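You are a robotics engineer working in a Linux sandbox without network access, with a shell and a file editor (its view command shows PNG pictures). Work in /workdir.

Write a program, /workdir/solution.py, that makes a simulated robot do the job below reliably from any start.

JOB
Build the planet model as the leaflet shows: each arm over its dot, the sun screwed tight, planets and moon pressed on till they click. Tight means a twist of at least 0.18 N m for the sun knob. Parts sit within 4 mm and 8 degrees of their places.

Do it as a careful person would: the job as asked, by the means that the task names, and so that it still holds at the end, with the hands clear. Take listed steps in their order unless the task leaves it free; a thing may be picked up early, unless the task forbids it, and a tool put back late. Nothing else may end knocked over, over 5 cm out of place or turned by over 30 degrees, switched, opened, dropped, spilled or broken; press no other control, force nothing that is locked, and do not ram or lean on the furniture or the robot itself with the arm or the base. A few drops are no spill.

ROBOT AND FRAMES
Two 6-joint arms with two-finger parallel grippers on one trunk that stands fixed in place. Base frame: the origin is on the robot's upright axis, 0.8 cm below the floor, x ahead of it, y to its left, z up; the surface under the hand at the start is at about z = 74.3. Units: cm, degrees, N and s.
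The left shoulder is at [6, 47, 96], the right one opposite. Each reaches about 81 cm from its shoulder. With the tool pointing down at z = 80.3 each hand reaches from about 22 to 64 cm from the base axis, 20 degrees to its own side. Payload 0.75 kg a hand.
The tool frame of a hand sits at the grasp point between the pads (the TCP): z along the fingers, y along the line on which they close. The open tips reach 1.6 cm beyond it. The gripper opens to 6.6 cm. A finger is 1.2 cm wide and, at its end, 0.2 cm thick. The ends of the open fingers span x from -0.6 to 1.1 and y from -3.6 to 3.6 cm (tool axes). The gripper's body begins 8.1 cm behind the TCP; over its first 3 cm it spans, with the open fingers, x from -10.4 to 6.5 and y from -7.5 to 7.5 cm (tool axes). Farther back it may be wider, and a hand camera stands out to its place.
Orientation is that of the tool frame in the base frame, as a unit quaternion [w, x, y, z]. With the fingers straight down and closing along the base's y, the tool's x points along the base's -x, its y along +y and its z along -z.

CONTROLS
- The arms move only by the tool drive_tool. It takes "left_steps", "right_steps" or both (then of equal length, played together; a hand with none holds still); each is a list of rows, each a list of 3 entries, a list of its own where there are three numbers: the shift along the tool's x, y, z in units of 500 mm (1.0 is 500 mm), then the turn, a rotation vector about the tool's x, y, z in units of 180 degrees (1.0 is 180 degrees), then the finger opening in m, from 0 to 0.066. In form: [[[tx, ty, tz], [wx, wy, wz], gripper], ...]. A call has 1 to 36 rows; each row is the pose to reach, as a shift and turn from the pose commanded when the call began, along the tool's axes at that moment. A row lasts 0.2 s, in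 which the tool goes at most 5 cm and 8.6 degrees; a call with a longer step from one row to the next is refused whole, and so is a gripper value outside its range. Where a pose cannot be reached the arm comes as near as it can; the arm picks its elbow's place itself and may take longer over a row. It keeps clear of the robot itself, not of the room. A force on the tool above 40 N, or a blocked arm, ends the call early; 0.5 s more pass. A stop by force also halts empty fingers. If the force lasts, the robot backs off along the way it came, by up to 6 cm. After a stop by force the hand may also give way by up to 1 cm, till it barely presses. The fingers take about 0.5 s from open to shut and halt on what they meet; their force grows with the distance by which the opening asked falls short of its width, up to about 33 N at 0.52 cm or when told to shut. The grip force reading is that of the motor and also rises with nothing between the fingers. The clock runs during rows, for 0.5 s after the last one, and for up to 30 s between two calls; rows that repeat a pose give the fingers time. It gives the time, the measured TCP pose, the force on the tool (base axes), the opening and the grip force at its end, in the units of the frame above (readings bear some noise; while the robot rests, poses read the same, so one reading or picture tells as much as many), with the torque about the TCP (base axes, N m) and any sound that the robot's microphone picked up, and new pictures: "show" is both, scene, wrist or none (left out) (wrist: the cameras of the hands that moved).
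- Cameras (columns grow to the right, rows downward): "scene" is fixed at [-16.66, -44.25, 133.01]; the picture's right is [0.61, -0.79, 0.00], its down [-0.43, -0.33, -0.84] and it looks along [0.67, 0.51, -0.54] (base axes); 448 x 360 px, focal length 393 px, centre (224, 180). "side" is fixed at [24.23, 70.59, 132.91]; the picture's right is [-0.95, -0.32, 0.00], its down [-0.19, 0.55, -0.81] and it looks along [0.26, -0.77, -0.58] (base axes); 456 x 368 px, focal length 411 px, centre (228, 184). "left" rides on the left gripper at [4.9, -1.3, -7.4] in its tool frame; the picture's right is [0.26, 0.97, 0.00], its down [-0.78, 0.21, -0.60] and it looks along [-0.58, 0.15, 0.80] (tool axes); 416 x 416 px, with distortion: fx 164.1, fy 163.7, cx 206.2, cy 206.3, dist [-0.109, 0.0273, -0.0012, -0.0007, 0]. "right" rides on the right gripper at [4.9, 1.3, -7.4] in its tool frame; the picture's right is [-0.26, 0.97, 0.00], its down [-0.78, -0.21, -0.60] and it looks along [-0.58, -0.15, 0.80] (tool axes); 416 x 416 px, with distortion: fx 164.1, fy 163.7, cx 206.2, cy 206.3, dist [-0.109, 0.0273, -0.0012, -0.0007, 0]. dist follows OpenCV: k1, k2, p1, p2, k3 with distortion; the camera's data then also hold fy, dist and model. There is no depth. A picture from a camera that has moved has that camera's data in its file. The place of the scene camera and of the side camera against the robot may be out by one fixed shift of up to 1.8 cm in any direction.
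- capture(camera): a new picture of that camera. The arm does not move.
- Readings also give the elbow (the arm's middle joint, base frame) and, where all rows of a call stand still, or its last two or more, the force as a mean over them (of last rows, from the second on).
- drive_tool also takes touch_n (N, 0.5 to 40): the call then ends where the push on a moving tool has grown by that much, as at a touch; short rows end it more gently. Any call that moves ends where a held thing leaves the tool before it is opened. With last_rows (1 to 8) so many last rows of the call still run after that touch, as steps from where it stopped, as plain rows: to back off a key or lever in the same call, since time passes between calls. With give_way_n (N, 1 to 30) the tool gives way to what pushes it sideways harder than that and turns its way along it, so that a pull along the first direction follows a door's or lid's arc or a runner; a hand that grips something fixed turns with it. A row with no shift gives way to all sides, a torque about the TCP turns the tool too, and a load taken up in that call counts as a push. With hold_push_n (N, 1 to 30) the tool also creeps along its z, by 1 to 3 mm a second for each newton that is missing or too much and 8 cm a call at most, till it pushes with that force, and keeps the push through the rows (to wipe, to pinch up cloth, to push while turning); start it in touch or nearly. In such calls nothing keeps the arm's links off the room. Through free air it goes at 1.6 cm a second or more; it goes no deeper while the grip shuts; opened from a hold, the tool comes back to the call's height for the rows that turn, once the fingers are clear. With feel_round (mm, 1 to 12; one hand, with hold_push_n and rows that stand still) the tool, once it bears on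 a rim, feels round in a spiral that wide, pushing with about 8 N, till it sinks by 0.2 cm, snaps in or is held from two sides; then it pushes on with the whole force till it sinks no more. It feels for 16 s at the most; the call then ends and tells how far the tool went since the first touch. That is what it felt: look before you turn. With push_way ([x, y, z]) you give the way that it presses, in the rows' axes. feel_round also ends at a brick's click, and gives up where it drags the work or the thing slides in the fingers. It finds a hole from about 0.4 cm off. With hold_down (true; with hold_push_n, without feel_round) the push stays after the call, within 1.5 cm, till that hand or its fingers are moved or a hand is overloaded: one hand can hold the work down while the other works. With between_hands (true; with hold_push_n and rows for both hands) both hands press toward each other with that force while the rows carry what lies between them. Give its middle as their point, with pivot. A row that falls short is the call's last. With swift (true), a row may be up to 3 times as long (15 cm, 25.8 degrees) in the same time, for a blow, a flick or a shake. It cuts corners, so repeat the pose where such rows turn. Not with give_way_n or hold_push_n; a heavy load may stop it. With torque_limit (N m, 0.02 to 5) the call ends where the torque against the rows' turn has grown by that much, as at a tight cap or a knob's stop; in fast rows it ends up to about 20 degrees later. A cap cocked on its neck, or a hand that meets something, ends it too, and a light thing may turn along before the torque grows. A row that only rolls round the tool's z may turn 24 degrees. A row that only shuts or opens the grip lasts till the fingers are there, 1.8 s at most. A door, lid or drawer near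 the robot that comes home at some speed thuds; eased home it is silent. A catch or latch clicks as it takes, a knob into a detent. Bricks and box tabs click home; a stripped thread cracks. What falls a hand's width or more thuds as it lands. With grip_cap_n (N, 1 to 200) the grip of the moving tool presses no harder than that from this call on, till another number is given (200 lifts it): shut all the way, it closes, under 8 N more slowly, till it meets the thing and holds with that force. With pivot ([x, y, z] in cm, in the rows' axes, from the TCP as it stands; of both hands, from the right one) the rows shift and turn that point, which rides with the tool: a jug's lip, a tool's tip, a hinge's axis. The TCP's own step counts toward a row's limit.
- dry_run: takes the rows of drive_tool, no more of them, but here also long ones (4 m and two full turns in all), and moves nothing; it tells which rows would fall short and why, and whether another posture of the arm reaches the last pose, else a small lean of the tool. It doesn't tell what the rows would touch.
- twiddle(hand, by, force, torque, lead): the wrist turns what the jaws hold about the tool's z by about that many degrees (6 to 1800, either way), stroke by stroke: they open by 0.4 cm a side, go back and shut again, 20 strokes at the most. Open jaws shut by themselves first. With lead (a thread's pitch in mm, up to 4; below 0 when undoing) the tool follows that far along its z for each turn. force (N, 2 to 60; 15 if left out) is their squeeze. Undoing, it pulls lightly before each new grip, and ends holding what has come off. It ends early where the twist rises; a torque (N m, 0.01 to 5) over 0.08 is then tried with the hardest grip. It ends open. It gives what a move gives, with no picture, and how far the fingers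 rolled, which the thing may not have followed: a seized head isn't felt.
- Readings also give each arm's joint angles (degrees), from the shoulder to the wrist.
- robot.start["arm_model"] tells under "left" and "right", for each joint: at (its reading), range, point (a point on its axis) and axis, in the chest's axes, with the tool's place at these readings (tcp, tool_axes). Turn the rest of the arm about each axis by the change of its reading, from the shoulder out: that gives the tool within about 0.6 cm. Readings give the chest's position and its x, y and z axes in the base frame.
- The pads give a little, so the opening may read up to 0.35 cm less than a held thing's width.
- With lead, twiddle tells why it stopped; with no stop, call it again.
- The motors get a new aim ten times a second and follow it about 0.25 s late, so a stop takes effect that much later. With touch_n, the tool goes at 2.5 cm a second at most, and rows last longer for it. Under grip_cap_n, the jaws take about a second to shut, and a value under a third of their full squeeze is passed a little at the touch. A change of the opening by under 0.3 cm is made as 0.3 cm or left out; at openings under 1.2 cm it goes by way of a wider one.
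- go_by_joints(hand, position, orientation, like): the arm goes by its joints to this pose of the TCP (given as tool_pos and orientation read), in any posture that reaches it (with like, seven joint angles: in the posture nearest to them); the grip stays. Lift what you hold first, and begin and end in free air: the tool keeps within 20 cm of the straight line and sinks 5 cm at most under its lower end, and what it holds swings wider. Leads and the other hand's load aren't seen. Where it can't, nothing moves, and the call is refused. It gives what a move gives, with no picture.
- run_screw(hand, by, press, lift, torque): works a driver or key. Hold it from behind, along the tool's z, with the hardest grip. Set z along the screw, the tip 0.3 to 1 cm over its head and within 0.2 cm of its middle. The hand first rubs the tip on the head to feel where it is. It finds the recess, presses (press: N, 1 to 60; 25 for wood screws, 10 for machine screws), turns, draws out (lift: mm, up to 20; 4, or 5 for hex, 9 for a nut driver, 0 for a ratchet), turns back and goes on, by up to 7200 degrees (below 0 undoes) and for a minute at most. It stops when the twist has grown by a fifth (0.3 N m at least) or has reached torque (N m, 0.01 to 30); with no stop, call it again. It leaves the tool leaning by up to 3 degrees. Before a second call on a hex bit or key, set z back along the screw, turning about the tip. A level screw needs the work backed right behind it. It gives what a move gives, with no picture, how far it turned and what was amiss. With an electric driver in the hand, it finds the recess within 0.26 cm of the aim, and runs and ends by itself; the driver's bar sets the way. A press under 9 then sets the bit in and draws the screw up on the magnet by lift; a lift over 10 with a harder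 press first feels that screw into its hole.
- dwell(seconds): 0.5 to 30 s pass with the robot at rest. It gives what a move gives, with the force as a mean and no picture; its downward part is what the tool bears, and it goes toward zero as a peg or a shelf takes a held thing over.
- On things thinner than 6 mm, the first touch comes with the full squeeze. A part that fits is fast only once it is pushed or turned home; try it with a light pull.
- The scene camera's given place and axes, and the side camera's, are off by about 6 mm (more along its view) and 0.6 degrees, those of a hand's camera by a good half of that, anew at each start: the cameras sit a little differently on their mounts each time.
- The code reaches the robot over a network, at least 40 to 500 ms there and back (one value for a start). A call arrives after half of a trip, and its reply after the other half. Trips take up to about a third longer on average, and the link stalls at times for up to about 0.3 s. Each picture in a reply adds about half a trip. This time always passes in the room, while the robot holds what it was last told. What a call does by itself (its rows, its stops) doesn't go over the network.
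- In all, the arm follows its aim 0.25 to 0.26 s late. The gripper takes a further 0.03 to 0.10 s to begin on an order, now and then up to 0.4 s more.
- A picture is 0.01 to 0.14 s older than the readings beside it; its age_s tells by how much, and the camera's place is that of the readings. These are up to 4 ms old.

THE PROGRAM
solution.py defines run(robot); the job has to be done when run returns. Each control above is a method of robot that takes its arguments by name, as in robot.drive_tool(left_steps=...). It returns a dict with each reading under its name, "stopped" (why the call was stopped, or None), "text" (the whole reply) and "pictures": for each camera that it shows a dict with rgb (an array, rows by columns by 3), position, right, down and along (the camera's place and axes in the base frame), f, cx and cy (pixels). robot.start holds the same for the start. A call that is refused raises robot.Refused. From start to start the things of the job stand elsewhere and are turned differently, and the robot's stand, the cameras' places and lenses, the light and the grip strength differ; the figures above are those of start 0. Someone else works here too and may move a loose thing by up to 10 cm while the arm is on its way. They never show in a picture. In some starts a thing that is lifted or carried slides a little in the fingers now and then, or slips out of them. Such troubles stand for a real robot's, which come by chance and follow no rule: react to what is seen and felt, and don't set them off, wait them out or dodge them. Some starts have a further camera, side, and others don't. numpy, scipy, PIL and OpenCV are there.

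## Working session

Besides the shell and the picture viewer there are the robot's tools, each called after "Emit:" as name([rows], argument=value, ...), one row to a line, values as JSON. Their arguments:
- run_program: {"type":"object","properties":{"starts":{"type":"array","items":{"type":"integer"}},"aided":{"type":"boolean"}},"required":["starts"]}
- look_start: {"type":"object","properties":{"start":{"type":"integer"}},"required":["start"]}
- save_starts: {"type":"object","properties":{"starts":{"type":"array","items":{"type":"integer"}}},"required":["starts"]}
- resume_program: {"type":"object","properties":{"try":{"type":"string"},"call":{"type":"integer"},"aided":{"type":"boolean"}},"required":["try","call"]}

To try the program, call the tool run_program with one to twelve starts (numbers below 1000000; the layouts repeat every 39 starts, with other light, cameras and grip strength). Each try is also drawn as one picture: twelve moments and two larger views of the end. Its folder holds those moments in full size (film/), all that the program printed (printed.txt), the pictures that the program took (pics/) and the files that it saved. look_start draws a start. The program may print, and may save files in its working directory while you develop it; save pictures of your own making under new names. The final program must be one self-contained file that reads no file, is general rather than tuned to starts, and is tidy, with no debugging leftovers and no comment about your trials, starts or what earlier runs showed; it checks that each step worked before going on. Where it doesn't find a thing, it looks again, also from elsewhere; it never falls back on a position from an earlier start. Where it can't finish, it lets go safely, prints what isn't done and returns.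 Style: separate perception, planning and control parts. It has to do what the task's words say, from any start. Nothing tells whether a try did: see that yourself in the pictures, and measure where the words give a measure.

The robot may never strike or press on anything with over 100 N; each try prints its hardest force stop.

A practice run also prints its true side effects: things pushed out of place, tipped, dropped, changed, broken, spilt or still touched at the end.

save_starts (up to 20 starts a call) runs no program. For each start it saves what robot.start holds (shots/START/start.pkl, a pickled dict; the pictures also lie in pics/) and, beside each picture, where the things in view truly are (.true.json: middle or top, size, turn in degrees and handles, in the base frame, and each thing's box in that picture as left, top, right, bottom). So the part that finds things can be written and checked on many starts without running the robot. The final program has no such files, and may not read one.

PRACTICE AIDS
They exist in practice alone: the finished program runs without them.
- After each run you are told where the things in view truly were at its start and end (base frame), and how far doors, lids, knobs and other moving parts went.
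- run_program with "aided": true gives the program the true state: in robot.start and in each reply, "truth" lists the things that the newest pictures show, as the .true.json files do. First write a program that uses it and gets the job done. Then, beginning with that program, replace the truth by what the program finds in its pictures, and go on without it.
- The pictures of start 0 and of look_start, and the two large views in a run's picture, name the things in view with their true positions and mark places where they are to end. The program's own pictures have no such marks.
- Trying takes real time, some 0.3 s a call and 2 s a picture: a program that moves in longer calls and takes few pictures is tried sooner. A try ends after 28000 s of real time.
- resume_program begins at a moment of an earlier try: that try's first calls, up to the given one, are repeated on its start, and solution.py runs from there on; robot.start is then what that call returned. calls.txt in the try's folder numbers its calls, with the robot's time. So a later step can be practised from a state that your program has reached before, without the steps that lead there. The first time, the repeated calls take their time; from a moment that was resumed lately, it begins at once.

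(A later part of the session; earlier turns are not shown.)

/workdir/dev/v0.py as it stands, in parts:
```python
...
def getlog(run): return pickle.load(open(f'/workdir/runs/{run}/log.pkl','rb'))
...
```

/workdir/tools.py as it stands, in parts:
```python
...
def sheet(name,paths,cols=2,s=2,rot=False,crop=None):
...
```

View /workdir/tmp/a.png

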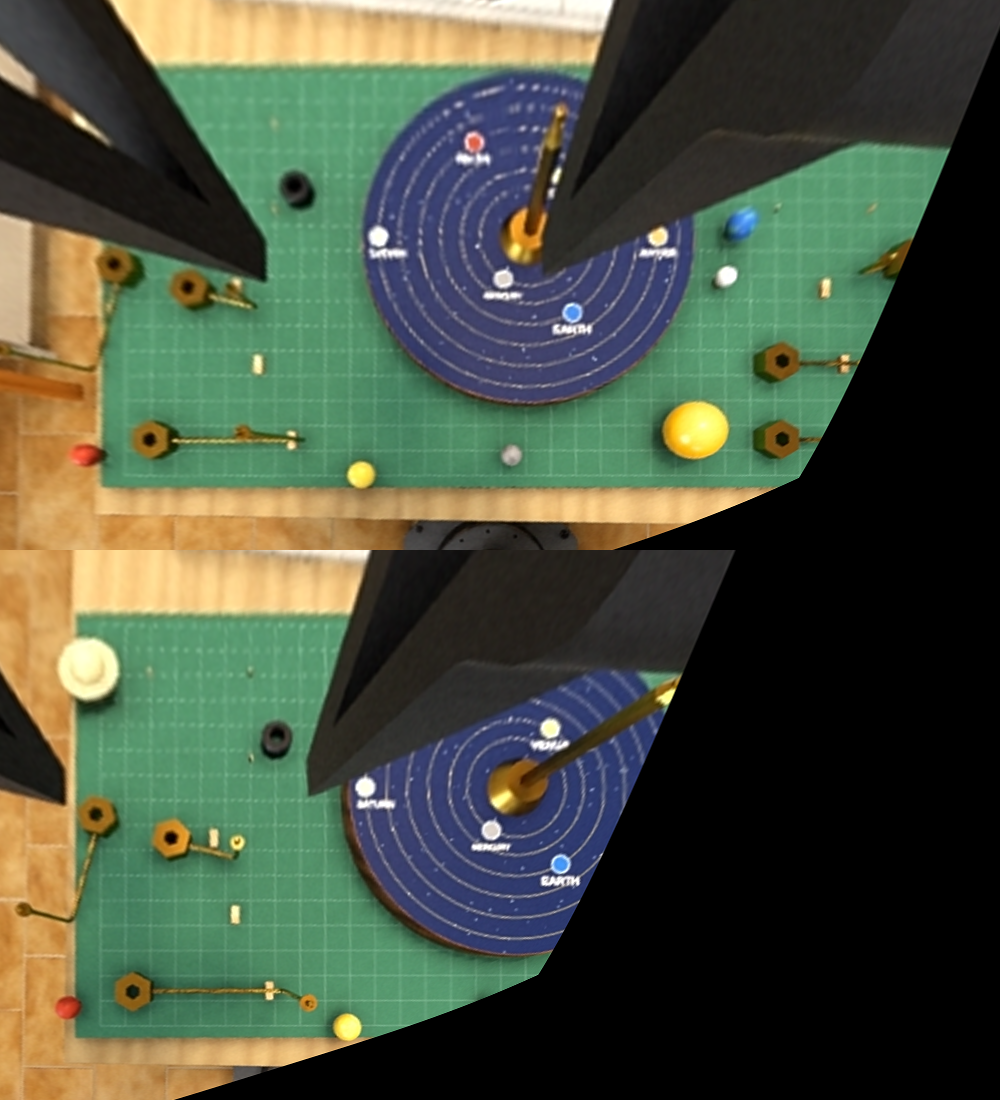

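```bash
cd /workdir; cat > dev/base1.py <<'EOF'
import numpy as np, pickle, time, os
from scipy.spatial.transform import Rotation as Rot
np.set_printoptions(precision=2,suppress=True,linewidth=170)
LOG=[]
def quatR(q): return Rot.from_quat([q[1],q[2],q[3],q[0]]).as_matrix()
def Rz(a): a=np.radians(a);c,s=np.cos(a),np.sin(a);return np.array([[c,-s,0],[s,c,0],[0,0,1]])
def Ry(a): a=np.radians(a);c,s=np.cos(a),np.sin(a);return np.array([[c,0,s],[0,1,0],[-s,0,c]])
def toolR(h,lean,roll=0): return Rz(h)@Ry(180-lean)@Rz(roll)
def rv(R): return np.degrees(Rot.from_matrix(R).as_rotvec())
SH={'left':np.array([6,47,96.]),'right':np.array([6,-47,96.])}
SG={'left':np.array([-1,1,1,-1,1,-1]),'right':np.ones(6)}
L1,L2,L3,OFF=30.585,30.0,19.97,11.23
def fk(side,q):
    A=Rz(q[0]);E=SH[side]+A@Ry(q[1]+OFF)[:,2]*L1;B=A@Ry(q[1]+q[2]);W=E+B[:,2]*L2
    R=B@Rz(q[3])@Ry(q[4])@Rz(q[5]);return W+R[:,2]*L3,R
def jac(side,q):
    p,R=fk(side,q);J=np.zeros((6,6))
    for i in range(6):
        d=np.array(q,float);d[i]+=1e-3;p2,R2=fk(side,d);J[:,i]=np.r_[p2-p,rv(R2@R.T)]/1e-3
    return J
def wrap(a): return (a+180)%360-180
def ik(side,p,R,like):
    W=p-R[:,2]*L3-SH[side];q1=np.degrees(np.arctan2(W[1],W[0]));r=np.hypot(W[0],W[1]);D=min(np.linalg.norm(W),L1+L2-1e-3)
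    e=np.arccos((D*D-L1*L1-L2*L2)/2/L1/L2);a=np.arctan2(r,W[2])-np.arctan2(L2*np.sin(e),L1+L2*np.cos(e))
    q2=np.degrees(a)-OFF;q3=np.degrees(e)+OFF
    M=(Rz(q1)@Ry(q2+q3)).T@R;q5=np.degrees(np.arccos(np.clip(M[2,2],-1,1)));q4=np.degrees(np.arctan2(M[1,2],M[0,2]));q6=np.degrees(np.arctan2(M[2,1],-M[2,0]))
    S=[np.array([q1,q2,q3,q4,q5,q6]),np.array([q1,q2,q3,wrap(q4+180),-q5,wrap(q6+180)])]
    return min(S,key=lambda s:np.abs(s-like).sum())
def meas(side,r):
    p=np.array(r[side+'_tool_pos']);R=quatR(r[side+'_orientation']);q=np.delete(r[side+'_joint angles'],2)*SG[side]
    return p,R,q
class H:
    def __init__(s,robot,side):
        s.r=robot;s.side=side;s.last=robot.start;s.grip=robot.start[side+'_width']/100
        s.p,s.R,s.q=meas(side,s.last)
    def log(s,kind,r,show=True):
        s.last=r;LOG.append((kind,s.side,s.q.copy(),(s.p,s.R),r))
        p,R,q=meas(s.side,r)
        if show: print(kind,s.side,r['clock'],'q',q,'dq',s.q-ik(s.side,p,R,q),'dp',s.p-p,r[s.side+'_wrist_force'],r['stopped'])
        return r
    def joints(s,p,R,like=None):
        p=np.array(p,float);x=Rot.from_matrix(R).as_quat();q=ik(s.side,p,R,s.q if like is None else like)
        r=s.r.go_by_joints(hand=s.side,position=list(p),orientation=[x[3],x[0],x[1],x[2]],like=list(np.insert(q*SG[s.side],2,0)))
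        s.p,s.R,s.q=p,R,q
        return s.log('gbj',r)
    def path(s,P,**k):
        for i in range(0,len(P),36):
            rows=[[list(s.R.T@(p-s.p)/50),list(rv(s.R.T@R)/180),s.grip] for p,R in P[i:i+36]]
            r=s.r.drive_tool(**{s.side+'_steps':rows},**k)
            for p,R in P[i:i+36]: s.p,s.R=p,R;s.q=ik(s.side,p,R,s.q)
            s.log('drive',r)
        return r
    def goq(s,q,n=None,hold=0,**k):
        if n is None:
            n=1
            while True:
                P=[fk(s.side,s.q+(q-s.q)*i/n) for i in range(n+1)]
                if all(np.linalg.norm(a[0]-b[0])<3.5 and np.linalg.norm(rv(a[1].T@b[1]))<8 for a,b in zip(P,P[1:])) and np.abs(q-s.q).max()/n<12: break
                n+=1
        return s.path([fk(s.side,s.q+(q-s.q)*min(i,n)/n) for i in range(1,n+1+hold)],**k)
    def go(s,p,R,like=None,**k): return s.goq(ik(s.side,np.array(p,float),R,s.q if like is None else np.array(like)),**k)
    def line(s,p,n,**k):
        return s.path([(s.p+(np.array(p)-s.p)*i/n,s.R) for i in range(1,n+1)],**k)
    def width(s,w,**k): s.grip=w/100; return s.path([(s.p,s.R)]*2,**k)
    def cap(s,cam=None):
        r=s.r.capture(camera=cam or s.side); LOG.append(('cap',cam or s.side,s.q.copy(),s.last,r)); return r
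def dump(): pickle.dump(LOG,open('log.pkl','wb'))
EOF
cat dev/base1.py - > solution.py <<'EOF'
def run(robot):
    T={t['name']:t for t in robot.start['truth']}
    D=np.array(T['star dial']['centre']);D[2]=T['star dial']['foot_top_z'][0]
    L=H(robot,'left');R=H(robot,'right');rng=np.random.default_rng(0)
    try:
        for h in (L,R):
            h.log('dwell',robot.dwell(seconds=1))
        print(L.joints([36,34,104],toolR(0,0))['text']); R.joints([36,-34,104],toolR(0,0))
        r=robot.dry_run(left_steps=[[[-1,0,0],[0,0,0],0.066]]);print(r)
        r=robot.dry_run(left_steps=[[[0,0,0],[0,0,0],0.066]]);print(r)
        for h,sg in ((L,1),(R,-1)):
            hd=np.degrees(np.arctan2(*(D-SH[h.side])[1::-1]))
            for i in range(10):
                p=D+[rng.uniform(-14,4),sg*rng.uniform(14,26),rng.uniform(15,24)]
                h.go(p,toolR(-sg*rng.uniform(0,120),rng.uniform(0,20)),like=[0,0,0,0,60,0]);h.cap()
            for i in range(6):
                p=D+[rng.uniform(-10,-3),sg*rng.uniform(3,10),rng.uniform(15,19)]
                h.go(p,toolR(hd+rng.uniform(-35,35),rng.uniform(20,40)),like=[0,0,0,0,60,0]);h.cap()
            h.go(D+[-8,8*sg,26],toolR(hd+30*sg,40))
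            for i in range(5):
                p=D+[rng.uniform(-2,1),sg*rng.uniform(-1,2),rng.uniform(15,18)]
                if i==0: h.go(D+[-8,8*sg,26],toolR(hd+30*sg,40,180),like=[0,0,0,0,600,0])
                h.go(p,toolR(hd+sg*rng.uniform(15,35),rng.uniform(35,45),180),like=[0,0,0,0,600,0]);h.cap()
            h.go(D+[-8,8*sg,26],toolR(hd+30*sg,40,180));h.go(D+[-8,8*sg,26],toolR(hd+30*sg,40),like=[0,0,0,0,600,0])
            h.go(D+[0,0,18],toolR(hd,38))
            for t in (1,3): h.log('dwell',robot.dwell(seconds=t))
            q0=h.q.copy()
            print('steps')
            for d in list(np.arange(0.25,2.1,0.25))+list(np.arange(1.75,-2.1,-0.25))+list(np.arange(-1.75,0.1,0.25)): h.goq(q0+d*np.array([1,-1,-1,1,1,1]),n=1)
            h.go(D+[-6,24*sg,15],toolR(0,0))
            for w in (5,3.5,2,0,6.6): h.width(w);h.cap()
            h.go([36,34*sg,104],toolR(0,0))
    finally: dump()
EOF
```

```text
(no output)
```

Emit:
run_program(starts=[0,14], aided=true)

```text
start 0: the program ran to its end; ended at 191 s after 192 calls; force stops 0; side effects: none; picture: runs/005_start0/film.png
truly, at the start (base frame, cm): star dial middle [46.3, -3.0, 81.4], turned -95.0 degrees; saturn arm middle [32.8, 21.8, 80.1], turned -95.0 degrees; jupiter arm middle [29.0, -25.8, 79.4], turned -95.0 degrees; mars arm middle [43.3, 30.2, 78.8], turned 160.0 degrees; earth arm middle [35.0, -26.2, 78.1], turned -95.0 degrees; venus arm middle [43.9, 21.3, 77.5], turned -110.0 degrees; mercury arm middle [42.3, -31.0, 76.8], turned 100.0 degrees; spacer collar middle [51.9, 14.7, 75.7], turned 177.0 degrees; saturn ball middle [57.6, 28.4, 76.6], turned -136.0 degrees; jupiter ball middle [56.9, -23.8, 76.9], turned -107.0 degrees; mars ball middle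 [32.4, 32.2, 76.2], turned -6.0 degrees; earth ball middle [46.0, -19.3, 76.3], turned -1.0 degrees; moon ball middle [42.3, -18.1, 75.9], turned 75.0 degrees; venus ball middle [29.2, 11.1, 76.3], turned -83.0 degrees; mercury ball middle [29.8, -0.4, 76.1], turned -175.0 degrees; sun knob middle [30.5, -13.9, 77.3], turned -95.0 degrees
truly, at the end (base frame, cm): star dial middle [46.2, -3.1, 81.4], turned -94.0 degrees; saturn arm middle [32.8, 21.8, 80.1], turned -95.0 degrees; jupiter arm middle [29.0, -25.8, 79.4], turned -95.0 degrees; mars arm middle [43.3, 30.2, 78.8], turned 160.0 degrees; earth arm middle [35.0, -26.2, 78.1], turned -95.0 degrees; venus arm middle [43.9, 21.3, 77.5], turned -110.0 degrees; mercury arm middle [42.3, -31.0, 76.8], turned 100.0 degrees; spacer collar middle [51.9, 14.7, 75.7], turned 177.0 degrees; saturn ball middle [57.6, 28.4, 76.6], turned -136.0 degrees; jupiter ball middle [56.9, -23.8, 76.9], turned -107.0 degrees; mars ball middle [32.4, 32.2, 76.2], turned -6.0 degrees; earth ball middle [46.0, -19.3, 76.3], turned -1.0 degrees; moon ball middle [42.3, -18.1, 75.9], turned 75.0 degrees; venus ball middle [29.2, 11.1, 76.3], turned -83.0 degrees; mercury ball middle [29.8, -0.4, 76.1], turned -175.0 degrees; sun knob middle [30.5, -13.9, 77.3], turned -95.0 degrees
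 173.1 q [46.2 30.1 84.6 -1.6 29.7 -0.9] dq [-0.26 -0.48 -0.18  0.33 -0.15 -0.85] dp [ 0.28 -0.02  0.65] [-1.3, 0.0, 2.5] None
drive right 174.1 q [46.1 30.4 84.8 -2.1 29.7 -1.2] dq [-0.31 -0.51 -0.07  0.33 -0.52 -0.59] dp [ 0.35 -0.01  0.67] [0.8, 3.1, 2.7] None
drive right 174.8 q [45.7 30.4 85.3 -1.8 28.9 -1.7] dq [-0.24 -0.32 -0.34 -0.1   0.02 -0.41] dp [ 0.33 -0.04  0.55] [0.9, 2.5, 3.5] None
drive right 175.6 q [45.7 30.4 85.3 -1.9 29.4 -1.7] dq [ 0.02 -0.56 -0.63  0.17 -0.23 -0.09] dp [0.27 0.36 1.04] [-3.9, -4.8, 1.4] None
drive right 176.4 q [45.8 30.4 85.3 -1.9 29.7 -1.6] dq [ 0.25 -0.82 -0.82  0.42 -0.4   0.09] dp [0.19 0.67 1.48] [-4.5, -7.7, -1.6] None
drive right 177.2 q [45.9 30.4 85.1 -1.3 30.1 -1.6] dq [ 0.29 -1.09 -0.84  0.35 -0.47 -0.06] dp [0.2  0.73 1.79] [-5.5, -7.2, -1.4] None
drive right 177.9 q [46.2 30.4 85.  -1.1 30.1 -1.5] dq [ 0.3  -1.26 -1.13  0.27 -0.13  0.19] dp [0.24 0.77 2.1 ] [0.5, -0.7, -3.3] None
drive right 178.7 q [46.4 30.5 85.  -0.8 30.4 -1.3] dq [ 0.31 -1.58 -1.31  0.13 -0.1   0.48] dp [0.32 0.84 2.55] [-1.3, -1.1, -3.5] None
drive right 179.5 q [46.7 30.5 84.7 -0.6 30.6 -1.2] dq [ 0.34 -1.86 -1.19 -0.06 -0.18  0.81] dp [0.3  0.82 2.77] [0.2, -1.4, -4.8] None
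drive right 180.3 q [47.  30.4 84.2 -0.7 31.  -0.2] dq [ 0.29 -1.96 -0.98  0.36 -0.29  0.01] dp [0.22 0.78 2.77] [2.6, 1.9, -5.3] None
drive right 181.0 q [47.3 30.2 83.9 -0.4 31.2  0. ] dq [ 0.23 -2.14 -0.78  0.39 -0.39  0.04] dp [0.21 0.69 2.84] [0.1, -1.5, -5.5] None
drive right 183.2 q [ 30.5  15.6 102.9   0.   62.8  30.1] dq [-0.23 -1.72  0.29 -0.09  0.15  0.15] dp [ 0.07 -0.18  1.06] [9.1, 4.9, -1.4] None
drive right 184.2 q [ 30.5  15.5 102.9   0.1  62.9  30.2] dq [-0.23 -1.65  0.2  -0.16  0.07  0.07] dp [ 0.14 -0.16  1.05] [8.0, 5.6, -1.7] None
drive right 185.5 q [ 30.5  15.5 102.9   0.2  63.   30.2] dq [-0.27 -1.63  0.19 -0.16  0.06  0.04] dp [ 0.16 -0.18  1.04] [7.7, 4.5, -1.5] None
drive right 186.7 q [ 30.5  15.5 102.9  -0.1  63.   30.2] dq [-0.31 -1.57  0.13  0.19  0.15 -0.06] dp [ 0.12 -0.11  1.03] [9.6, 5.8, -1.8] None
drive right 188.0 q [ 30.5  15.5 103.    0.   63.   30.2] dq [-0.24 -1.63  0.15 -0.05  0.04  0.12] dp [ 0.16 -0.12  1.06] [9.8, 5.3, -0.5] None
drive right 189.5 q [ 30.5  15.5 103.    0.1  63.   30.2] dq [-0.24 -1.58  0.05 -0.16  0.15  0.06] dp [ 0.19 -0.14  1.07] [8.1, 6.0, -1.3] None
drive right 191.1 q [ 24.1  -4.4 101.4  -0.1  85.2  24.3] dq [-0.71 -1.54 -0.62  0.19  0.07 -1.07] dp [ 0.16 -0.3   1.2 ] [-1.2, 0.9, -5.9] None

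start 14: the program ran to its end; ended at 202 s after 192 calls; force stops 0; side effects: none; picture: runs/005_start14/film.png
truly, at the start (base frame, cm): star dial middle [48.2, -0.1, 81.2], turned -91.0 degrees; saturn arm middle [33.0, 23.6, 79.8], turned -91.0 degrees; jupiter arm middle [32.5, -24.1, 79.2], turned -91.0 degrees; mars arm middle [39.0, 24.7, 78.6], turned -91.0 degrees; earth arm middle [38.5, -24.0, 77.9], turned -91.0 degrees; venus arm middle [47.3, 18.3, 77.3], turned -125.0 degrees; mercury arm middle [51.2, -32.7, 76.6], turned 175.0 degrees; spacer collar middle [46.8, 33.0, 75.5], turned 124.0 degrees; saturn ball middle [57.8, 31.1, 76.3], turned 52.0 degrees; jupiter ball middle [53.2, -23.5, 76.7], turned -113.0 degrees; mars ball middle [56.1, 24.4, 75.9], turned 74.0 degrees; earth ball middle [68.5, -28.9, 75.0], turned 32.0 degrees; moon ball middle [44.1, -28.6, 75.7], turned -78.0 degrees; venus ball middle [38.0, 16.1, 76.0], turned 71.0 degrees; mercury ball middle [30.4, -6.1, 75.8], turned 19.0 degrees; sun knob middle [33.3, -12.1, 77.0], turned -91.0 degrees
truly, at the end (base frame, cm): star dial middle [48.2, -0.1, 81.2], turned -91.0 degrees; saturn arm middle [33.0, 23.6, 79.8], turned -91.0 degrees; jupiter arm middle [32.5, -24.1, 79.2], turned -91.0 degrees; mars arm middle [39.0, 24.7, 78.6], turned -91.0 degrees; earth arm middle [38.5, -24.0, 77.9], turned -91.0 degrees; venus arm middle [47.3, 18.3, 77.3], turned -125.0 degrees; mercury arm middle [51.2, -32.7, 76.6], turned 175.0 degrees; spacer collar middle [46.8, 33.0, 75.5], turned 124.0 degrees; saturn ball middle [57.8, 31.1, 76.3], turned 52.0 degrees; jupiter ball middle [53.2, -23.5, 76.7], turned -113.0 degrees; mars ball middle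 [56.1, 24.4, 75.9], turned 74.0 degrees; earth ball middle [68.5, -28.9, 75.0], turned 32.0 degrees; moon ball middle [44.1, -28.6, 75.7], turned -78.0 degrees; venus ball middle [38.0, 16.1, 76.0], turned 71.0 degrees; mercury ball middle [30.4, -6.1, 75.8], turned 19.0 degrees; sun knob middle [33.3, -12.1, 77.0], turned -91.0 degrees
  0.71] [0.4, 2.5, 3.8] None
drive right 182.6 q [46.8 36.9 73.4 -1.3 34.2 -1.6] dq [-0.25 -0.47 -0.24 -0.45 -0.2   0.36] dp [ 0.41 -0.09  0.73] [0.5, 0.9, 4.0] None
drive right 183.4 q [46.5 37.2 73.8 -1.5 34.  -2. ] dq [-0.28 -0.58 -0.35 -0.14 -0.35  0.13] dp [0.46 0.01 0.94] [-3.7, -3.1, 2.1] None
drive right 184.2 q [46.5 37.3 74.1 -2.6 33.5 -1.6] dq [-0.49 -0.42 -0.47  0.72  0.06 -0.67] dp [ 0.45 -0.09  0.76] [0.9, 0.8, 3.6] None
drive right 185.1 q [46.5 37.3 74.1 -2.  34.  -1.5] dq [-0.23 -0.63 -0.77  0.38 -0.25 -0.49] dp [0.47 0.24 1.26] [-6.6, -7.1, 0.5] None
drive right 185.9 q [46.5 37.3 74.1 -1.7 34.3 -1.5] dq [ 0.02 -0.93 -0.85  0.29 -0.39 -0.16] dp [0.36 0.5  1.68] [-8.0, -8.3, -0.7] None
drive right 186.8 q [46.5 37.3 74.  -1.3 34.3 -1.5] dq [ 0.3  -1.17 -1.12  0.11 -0.01  0.12] dp [0.19 0.71 2.06] [-5.4, -6.8, -1.2] None
drive right 187.6 q [46.7 37.3 73.8 -1.2 34.5 -1.2] dq [ 0.33 -1.48 -0.98  0.13 -0.23  0.15] dp [0.17 0.76 2.34] [-3.3, -5.3, -2.2] None
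drive right 188.5 q [47.1 37.3 73.7 -1.3 34.7 -0.6] dq [ 0.2  -1.68 -1.29  0.64  0.07 -0.26] dp [0.25 0.77 2.71] [-0.3, -1.7, -4.1] None
drive right 189.3 q [47.3 37.3 73.2 -0.9 35.1 -0.5] dq [ 0.2  -1.94 -0.95  0.42 -0.19 -0.11] dp [0.23 0.69 2.83] [-0.9, -2.9, -5.5] None
drive right 190.1 q [47.5 37.3 72.5 -0.5 35.7 -0.3] dq [ 0.22 -2.21 -0.53  0.4  -0.55 -0.13] dp [0.16 0.64 2.9 ] [-0.6, -2.7, -5.2] None
drive right 190.9 q [47.8 37.2 72.4 -0.5 35.6  0. ] dq [ 0.25 -2.27 -0.72  0.55 -0.19 -0.15] dp [0.09 0.67 3.04] [5.1, 4.0, -4.2] None
drive right 193.3 q [32.7 21.1 95.4  0.  65.2 32.2] dq [-0.39 -1.76 -0.19  0.04  0.29  0.05] dp [ 0.33 -0.12  1.4 ] [7.2, 4.6, -2.7] None
drive right 194.5 q [32.7 21.1 95.5  0.  65.1 32.4] dq [-0.4  -1.76 -0.26  0.04  0.36 -0.08] dp [ 0.35 -0.12  1.43] [9.4, 7.3, -1.6] None
drive right 195.9 q [32.7 21.1 95.5  0.2 65.4 32.4] dq [-0.37 -1.68 -0.32 -0.17  0.06 -0.06] dp [ 0.48 -0.08  1.4 ] [6.4, 3.4, -2.5] None
drive right 197.4 q [32.7 21.1 95.5 -0.2 65.4 32.4] dq [-0.41 -1.74 -0.28  0.29  0.09 -0.19] dp [0.4  0.   1.43] [5.0, 4.1, -2.5] None
drive right 198.7 q [32.7 21.1 95.5 -0.1 65.2 32.4] dq [-0.41 -1.78 -0.26  0.25  0.26 -0.18] dp [ 0.35 -0.05  1.45] [9.8, 6.0, -1.8] None
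drive right 200.3 q [32.7 21.1 95.5  0.  65.5 32.4] dq [-0.37 -1.75 -0.23  0.05 -0.09 -0.04] dp [ 0.45 -0.02  1.41] [5.3, 3.7, -2.1] None
drive right 202.3 q [ 23.9  -4.3 100.8   0.   84.7  24.1] dq [-0.42 -1.63 -0.16  0.    0.66 -0.65] dp [-0.25 -0.37  1.02] [7.5, 4.3, 1.6] None
```

```bash
cd /workdir; f=runs/005_start14/printed.txt; grep -v "^left_\|^right_\|^chest" $f | head -14 | cut -c1-420; echo; grep -n -B3 -A33 steps $f | head -37 | cut -d' ' -f3- | sed 's/dp.*\] \[/ [/; s/None//'
```

```text
dwell left 1.6 q [-54.5  29.2  67.2   0.1  84.9 -54.2] dq [ 0.04  0.02 -0.07 -0.21  0.12  0.  ] dp [-0.04 -0.01  0.01] [2.7, -3.8, 1.4] None
dwell right 3.2 q [30.1  5.4 87.6 -0.1 88.4 29.9] dq [-0.02  0.02 -0.01  0.12 -0.1   0.01] dp [0.02 0.05 0.  ] [-2.5, -1.2, -1.0] None
gbj left 4.7 q [-23.6  -4.7 100.6   0.2  85.2 -23.5] dq [ 0.17 -1.28  0.08 -0.16  0.13  0.08] dp [-0.21  0.14  0.69] [7.2, -3.5, 2.2] None
clock: 4.7
gbj right 5.8 q [ 23.6  -4.8 100.8   0.   85.2  23.6] dq [-0.17 -1.12 -0.17  0.01  0.16 -0.28] dp [-0.09 -0.14  0.73] [8.1, 3.9, 2.6] None
{'stopped': None, 'text': 'left hand would fall short: row 1 (row 1: the arm is stretched; short by 27.9 cm and 0.0 degrees; no clear posture reaches the last pose from here)', 'left hand would fall short': 'row 1 (row 1: the arm is stretched; short by 27.9 cm and 0.0 degrees; no clear posture reaches the last pose from here)', 'truth': [{'name': 'star dial', 'centre': [48.2, -0.1, 81.2], 'size': [25.6, 25.6, 12.7], 
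{'stopped': None, 'text': 'every row is in reach', 'every row is in reach': '', 'truth': [{'name': 'star dial', 'centre': [48.2, -0.1, 81.2], 'size': [25.6, 25.6, 12.7], 'yaw': -91.0, 'tilt': 0, 'foot_top_z': [74.9, 87.5]}, {'name': 'saturn arm', 'centre': [33.0, 23.6, 79.8], 'size': [13.4, 3.0, 10.0], 'yaw': -91.0, 'tilt': 1, 'foot_top_z': [74.8, 84.9]}, {'name': 'jupiter arm', 'centre': [32.5, -24.1, 79.2], 'size':
drive left 8.3 q [-41.   24.1  90.2  12.3  55.5 -44.9] dq [-0.07 -0.34 -1.18  0.17 -0.43 -0.16] dp [ 0.61 -0.57  0.98] [-6.8, 6.1, 0.1] None
drive left 10.9 q [-25.8  24.2  80.  -12.6  64.2  43.3] dq [ 0.25 -1.49 -1.23 -0.47  0.31  0.58] dp [ 0.47 -0.15  2.07] [-2.7, 1.0, -4.3] None
drive left 13.6 q [-40.7  30.2  65.6   8.8  74.3 -38.1] dq [-0.11 -0.31 -1.42  0.3   0.05 -0.27] dp [ 0.4  -0.35  1.14] [-10.1, 9.8, -4.3] None
drive left 15.6 q [-36.2   5.  107.9   0.2  60.2  -0.2] dq [ 0.18 -1.21 -0.11 -0.13 -0.17  0.24] dp [ 0.17 -0.02  0.88] [6.9, -5.9, 0.3] None
drive left 17.6 q [-44.3   9.4  99.9  -7.5  61.9  35.8] dq [-0.4  -0.48 -0.81  0.02 -0.06  0.08] dp [ 0.1  -0.5   0.81] [-7.0, 6.7, -2.8] None
drive left 19.2 q [-26.2   7.7  98.6 -11.   69.2  59.3] dq [ 0.35 -1.48 -1.37 -0.52  0.54  0.61] dp [ 0.44 -0.13  1.81] [-0.3, -1.0, -4.0] None
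drive left 20.8 q [-31.5  27.1  82.7  -9.3  65.9  58.4] dq [-0.11 -0.24 -1.57 -0.03  0.33 -0.02] dp [ 0.55 -0.46  1.03] [-9.4, 6.5, -1.0] None

59.2 q [-48.1  36.   71.9   0.3  36.2  -0.4] dq [-0.   -0.74 -0.88 -0.19 -0.29  0.35]  [-8.1, 9.5, 0.3] 
60.8 q [-48.1  36.   71.9   0.1  36.   -0.2] dq [ 0.03 -0.8  -0.76 -0.22 -0.23  0.25]  [-9.4, 9.7, 0.5] 
64.5 q [-48.1  36.   71.9   0.1  36.   -0.2] dq [ 0.03 -0.8  -0.76 -0.22 -0.23  0.25]  [-9.2, 9.2, 0.5] 
54:steps
65.3 q [-48.1  36.   71.7   0.1  36.2   0.2] dq [ 0.19 -1.08 -0.83  0.17 -0.15  0.21]  [-7.7, 8.6, -0.3] 
66.1 q [-47.9  36.   71.6   0.5  36.3   0.5] dq [ 0.23 -1.33 -0.94  0.03  0.01  0.05]  [-6.5, 6.5, -1.5] 
66.9 q [-47.6  36.   71.2   0.5  36.9   0.8] dq [ 0.19 -1.56 -0.87  0.28 -0.31  0.07]  [-4.6, 3.7, -2.7] 
67.8 q [-47.3  36.   71.    0.7  37.    1.1] dq [ 0.12 -1.85 -0.87  0.41 -0.28 -0.21]  [-3.4, 2.6, -4.3] 
68.6 q [-47.1  36.   71.    0.8  36.9   1.4] dq [ 0.21 -2.04 -1.16  0.42  0.08 -0.13]  [2.3, -3.3, -4.2] 
69.4 q [-46.7  35.7  71.    1.2  36.9   1.8] dq [ 0.1  -1.98 -1.41  0.38  0.3  -0.33]  [1.2, -2.0, -5.3] 
70.2 q [-46.4  35.6  70.4   1.2  37.7   2.3] dq [ 0.04 -2.2  -1.05  0.53 -0.18 -0.5 ]  [-1.1, -0.2, -6.5] 
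71.2 q [-46.2  35.3  70.    1.6  38.2   2.4] dq [ 0.07 -2.13 -0.79  0.4  -0.56 -0.43]  [5.4, -5.5, -4.1] 
72.0 q [-46.2  35.1  70.    1.6  37.5   1.8] dq [-0.21 -1.66 -0.62  0.33 -0.06 -0.25]  [6.9, -5.9, -1.5] 
72.8 q [-46.4  35.1  70.1   1.7  37.3   1.8] dq [-0.27 -1.43 -0.46 -0.11 -0.1  -0.35]  [8.8, -8.0, 0.6] 
73.6 q [-46.7  35.1  70.2   1.5  37.1   1.2] dq [-0.21 -1.14 -0.33 -0.22 -0.21  0.17]  [4.1, -4.3, 2.0] 
74.5 q [-46.9  35.1  70.5   1.3  36.8   0.9] dq [-0.22 -0.9  -0.34 -0.37 -0.2   0.21]  [3.4, -1.7, 1.9] 
75.4 q [-47.2  35.1  70.8   0.9  36.5   0.6] dq [-0.12 -0.67 -0.45 -0.26 -0.13  0.26]  [-0.8, 0.7, 0.4] 
76.2 q [-47.4  35.3  70.8   0.9  36.6   0.4] dq [-0.2  -0.55 -0.24 -0.37 -0.36  0.09]  [0.1, 1.8, 2.6] 
77.0 q [-47.8  35.4  71.1   0.7  36.3  -0.1] dq [-0.05 -0.46 -0.23 -0.53 -0.29  0.47]  [1.1, -1.1, 3.5] 
77.8 q [-48.   35.5  71.6   0.6  35.7  -0.3] dq [-0.14 -0.34 -0.44 -0.57  0.01  0.31]  [1.5, -0.8, 4.1] 
78.7 q [-48.3  35.8  71.8   0.2  35.5  -0.5] dq [-0.11 -0.34 -0.43 -0.6  -0.06  0.48]  [1.5, -0.9, 4.0] 
79.5 q [-48.5  36.4  71.9  -0.   35.8  -0.8] dq [-0.09 -0.65 -0.26 -0.52 -0.58  0.32]  [-5.0, 6.5, 1.1] 
80.3 q [-48.8  36.4  72.1  -0.1  35.2  -1.1] dq [-0.02 -0.43 -0.29 -0.83 -0.12  0.6 ]  [1.9, -1.1, 4.5] 
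81.2 q [-49.   36.5  72.5  -0.7  34.9  -1.2] dq [-0.18 -0.35 -0.31 -0.32 -0.18  0.28]  [1.4, -0.2, 3.3] 
82.0 q [-49.3  36.9  72.6  -0.6  34.5  -1.7] dq [-0.01 -0.47 -0.25 -0.75 -0.03  0.71]  [2.5, -1.8, 4.0] 
82.8 q [-49.4  37.3  72.8  -1.   34.7  -1.8] dq [-0.26 -0.63 -0.14 -0.46 -0.6   0.37]  [-2.5, 3.9, 0.2] 
83.7 q [-49.8  37.4  73.2  -1.5  34.1  -1.9] dq [-0.14 -0.46 -0.31 -0.18 -0.08  0.09]  [1.1, -2.7, 4.2] 
84.7 q [-50.   37.8  73.4  -1.5  33.9  -2.3] dq [-0.13 -0.58 -0.21 -0.45 -0.25  0.31]  [-2.0, 3.9, 1.8] 
85.5 q [-50.   37.8  73.4  -1.5  34.3  -2.3] dq [ 0.15 -0.86 -0.56 -0.29 -0.3   0.59]  [-2.5, 1.9, 0.6] 
86.3 q [-49.9  37.8  73.4  -1.5  34.5  -1.5] dq [ 0.25 -1.18 -0.7  -0.01 -0.35  0.03]  [-0.3, -0.7, -0.6] 
87.2 q [-49.5  37.8  73.3  -1.5  34.8  -1. ] dq [ 0.07 -1.38 -0.96  0.45 -0.36 -0.39]  [-5.0, 4.3, -2.6] 
88.0 q [-49.5  37.8  73.1  -0.4  35.   -1.5] dq [ 0.36 -1.58 -1.09 -0.64 -0.14  0.61]  [-2.4, 2.9, -4.0] 
88.8 q [-49.1  37.8  72.9  -0.9  35.2  -0.7] dq [ 0.22 -1.88 -1.1  -0.   -0.09  0.22]  [-1.2, 0.5, -5.3] 
89.6 q [-48.9  37.8  72.7  -0.8  35.5  -0.5] dq [ 0.21 -2.06 -0.99  0.37 -0.33  0.03]  [-0.4, 0.1, -5.5] 
90.4 q [-48.7  37.6  72.4  -0.1  35.7  -0.3] dq [ 0.3  -2.21 -0.95 -0.14 -0.3   0.07]  [-0.6, -0.7, -5.8] 
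91.3 q [-48.4  37.4  72.    0.2  36.   -0.1] dq [ 0.19 -2.23 -0.74  0.   -0.34 -0.02]  [2.9, -4.1, -4.3] 
93.5 q [-32.8  20.9  95.3   0.1  65.3 -32.2] dq [ 0.23 -1.36 -0.35 -0.07  0.31 -0.2 ]  [8.7, -6.3, -2.7] 
```

```bash
cd /workdir/dev; cat > t2.py <<'EOF'
from v0 import *
from base1 import *
for run in ['005_start14','005_start0']:
  L=getlog(run)
  for side in ('left','right'):
    DQ=[];TAU=[];Q=[];CL=[]
    for kind,sd,qc,x,r in L:
        if kind=='cap' or sd!=side: continue
        p,R,q=meas(side,r);q=ik(side,p,R,q);J=jac(side,q);F=np.r_[r[side+'_wrist_force'],r[side+'_torque']]
        tau=J[:3].T@F[:3]*57.3/100+J[3:].T@F[3:]
        DQ.append(qc-q);TAU.append(-tau);Q.append(q);CL.append(r['clock'])
    DQ,TAU,Q=np.array(DQ)[1:],np.array(TAU)[1:],np.array(Q)[1:];CL=CL[1:]
    print(run,side);RES=[]
    for j in range(6):
        G=np.array([[jac(side,q)[2,j],np.sin(np.radians(q[1]+q[2])),np.sin(np.radians(q[1]+11))] for q in Q])
        A=np.c_[TAU[:,j],np.ones(len(Q)),G if j in(1,2) else G[:,:1]];w=np.ones(len(Q))
        for it in range(5):
            x=np.linalg.lstsq(A*w[:,None],DQ[:,j]*w,rcond=None)[0];e=DQ[:,j]-A@x;w=(abs(e)<1)*1.
        print(' ',j,'deg/Nm etc',x,'res',e[w>0].std().round(3),'tau range',TAU[:,j].min().round(2),TAU[:,j].max().round(2),(w==0).sum());RES.append(e)
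    RES=np.array(RES).T
    if side=='left' and '14' in run:
        for c,t,e,q in zip(CL,TAU,RES,Q):
            if 59<c<80: print(c,t,e,jac(side,q)@e)
EOF
python3 t2.py
```

```text
005_start14 left
  0 deg/Nm etc [0.18 0.   0.  ] res 0.187 tau range -1.77 1.38 0
  1 deg/Nm etc [  0.28 -12.05   6.11  13.81   6.28] res 0.358 tau range -3.97 2.74 3
  2 deg/Nm etc [ 0.14  0.2  -2.65 -2.06 -0.92] res 0.267 tau range -4.5 3.51 0
  3 deg/Nm etc [ 0.23 -0.11  1.38] res 0.34 tau range -0.46 0.49 0
  4 deg/Nm etc [-0.02  0.19  2.05] res 0.218 tau range -2.81 2.35 0
  5 deg/Nm etc [0.89 0.1  0.  ] res 0.334 tau range -0.15 0.16 1
59.2 [-0.28 -0.56 -3.22 -0.01 -2.15  0.06] [ 0.04  0.43  0.15 -0.07 -0.09  0.19] [-0.03  0.08 -0.56  0.39  0.29 -0.09]
60.8 [ 0.29 -0.5  -3.42  0.07 -2.31  0.03] [-0.03  0.35  0.31 -0.12 -0.04  0.12] [-0.14  0.08 -0.59  0.43  0.45 -0.09]
64.5 [ 0.38 -0.44 -3.25  0.09 -2.19  0.04] [-0.04  0.33  0.28 -0.13 -0.04  0.1 ] [-0.15  0.06 -0.55  0.39  0.43 -0.09]
65.3 [-0.06 -0.72 -3.05  0.11 -1.9   0.1 ] [0.2  0.12 0.19 0.26 0.05 0.02] [ 0.13  0.26 -0.27  0.44  0.04  0.1 ]
66.1 [ 0.21 -1.27 -2.84  0.15 -1.57  0.1 ] [ 0.18  0.02  0.04  0.11  0.22 -0.14] [ 0.11  0.21 -0.09  0.22  0.16  0.26]
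66.9 [ 0.51 -1.81 -2.41  0.12 -1.12  0.04] [ 0.09 -0.09  0.06  0.36 -0.1  -0.07] [ 0.14  0.12  0.07  0.12 -0.31  0.04]
67.8 [ 0.4  -2.77 -2.68  0.13 -1.07  0.06] [ 0.04 -0.13  0.1   0.49 -0.07 -0.36] [ 0.1   0.11  0.08  0.1  -0.26  0.19]
68.6 [ 0.35 -2.53 -0.76  0.1   0.1   0.02] [ 0.14 -0.38 -0.47  0.51  0.31 -0.25] [ 0.29  0.07  0.69 -0.17 -0.62  0.19]
69.4 [ 0.27 -3.15 -1.49  0.16 -0.17  0.09] [ 0.04 -0.14 -0.62  0.45  0.53 -0.51] [ 0.19  0.01  0.48 -0.08 -0.26  0.34]
70.2 [ 0.64 -3.97 -2.65  0.14 -0.72 -0.02] [-0.08 -0.17 -0.09  0.6   0.04 -0.58] [ 0.06 -0.    0.24 -0.01 -0.33  0.22]
71.2 [-0.   -2.53  0.   -0.05  0.58 -0.05] [ 0.06 -0.52 -0.22  0.52 -0.32 -0.49] [ 0.27 -0.03  0.8  -0.63 -0.89  0.31]
72.0 [-0.59 -0.6   1.64 -0.11  1.36  0.03] [-0.11 -0.57 -0.31  0.46  0.2  -0.38] [ 0.05 -0.09  0.8  -0.34 -0.62  0.08]
72.8 [-0.42  0.53  2.91 -0.12  1.8  -0.06] [-0.2  -0.64 -0.32  0.02  0.17 -0.41] [-0.07 -0.23  0.9  -0.74 -0.39  0.13]
73.6 [ 0.08  1.31  2.12 -0.11  1.07 -0.11] [-0.23 -0.56 -0.09 -0.09  0.05  0.17] [-0.16 -0.22  0.67 -0.42 -0.42 -0.33]
74.5 [-0.77  1.26  1.59 -0.28  0.75 -0.11] [-0.08 -0.3  -0.02 -0.2   0.05  0.21] [-0.09 -0.1   0.33 -0.23 -0.13 -0.19]
75.4 [ 0.03  0.32  0.01  0.03 -0.02  0.04] [-0.13  0.22  0.1  -0.16  0.11  0.12] [-0.19 -0.06 -0.34  0.27  0.35 -0.18]
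76.2 [-0.74  1.61  0.77 -0.25  0.12 -0.11] [-0.07 -0.03  0.2  -0.21 -0.12  0.09] [-0.13 -0.05 -0.09 -0.06  0.15 -0.09]
77.0 [-0.08  2.08  1.63 -0.01  0.49  0.02] [-0.04 -0.05  0.09 -0.42 -0.04  0.35] [-0.11 -0.07  0.   -0.13  0.14 -0.2 ]
77.8 [-0.32  2.46  1.88 -0.18  0.57 -0.09] [-0.08 -0.02 -0.15 -0.42  0.26  0.29] [-0.13 -0.11  0.08 -0.09  0.22 -0.18]
78.7 [-0.26  2.44  1.89 -0.15  0.59 -0.1 ] [-0.06 -0.   -0.14 -0.46  0.19  0.46] [-0.11 -0.12  0.07 -0.08  0.14 -0.29]
79.5 [-0.31  0.42 -1.52 -0.17 -1.06 -0.09] [-0.04  0.25  0.53 -0.37 -0.37  0.3 ] [-0.19  0.04 -0.57  0.19  0.4  -0.17]
005_start14 right
  0 deg/Nm etc [ 0.29 -0.08  0.  ] res 0.24 tau range -1.51 1.47 0
  1 deg/Nm etc [  0.26 -10.7    2.02  10.22   3.19] res 0.462 tau range -3.5 2.54 4
  2 deg/Nm etc [ 0.17  2.55 -1.41 -3.81 -0.75] res 0.246 tau range -3.85 3.46 0
  3 deg/Nm etc [0.47 0.12 2.44] res 0.295 tau range -0.42 0.47 1
  4 deg/Nm etc [-0.02  0.08  1.54] res 0.253 tau range -2.87 2.3 0
  5 deg/Nm etc [ 1.77 -0.17  0.  ] res 0.32 tau range -0.2 0.19 2
005_start0 left
  0 deg/Nm etc [ 0.13 -0.    0.  ] res 0.214 tau range -2.13 1.23 1
  1 deg/Nm etc [  0.23 -13.48   5.57  14.94   5.67] res 0.407 tau range -4.33 2.89 2
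  2 deg/Nm etc [ 0.17 -1.07 -2.79 -0.61 -1.08] res 0.283 tau range -4.29 3.72 0
  3 deg/Nm etc [ 0.3  -0.07  2.49] res 0.301 tau range -0.41 0.34 0
  4 deg/Nm etc [-0.04  0.14  2.01] res 0.252 tau range -3.07 2.37 0
  5 deg/Nm etc [ 1.91 -0.    0.  ] res 0.337 tau range -0.18 0.17 1
005_start0 right
  0 deg/Nm etc [ 0.18 -0.01  0.  ] res 0.213 tau range -1.43 1.78 0
  1 deg/Nm etc [ 0.29 -7.51  0.51  6.84  1.24] res 0.406 tau range -3.42 2.66 2
  2 deg/Nm etc [ 0.18 -0.08  0.07 -0.3  -0.23] res 0.28 tau range -3.83 3.6 0
  3 deg/Nm etc [-0.01  0.12  2.92] res 0.311 tau range -0.65 0.47 1
  4 deg/Nm etc [-0.   -0.02  0.83] res 0.259 tau range -2.5 2.25 0
  5 deg/Nm etc [ 2.93 -0.12  0.  ] res 0.363 tau range -0.2 0.23 1
```

```bash
cd /workdir/dev; cat > t3.py <<'EOF'
from v0 import *
L=getlog('005_start14')
caps=[e[4]['pictures'][e[1]]['rgb'] for e in L if e[0]=='cap']
print(len(caps))
sheet('a',[caps[i] for i in (1,10,12,16,18,22,24,28,37,43,44,50)],cols=4,s=1)
EOF
python3 t3.py
```

```text
52
```

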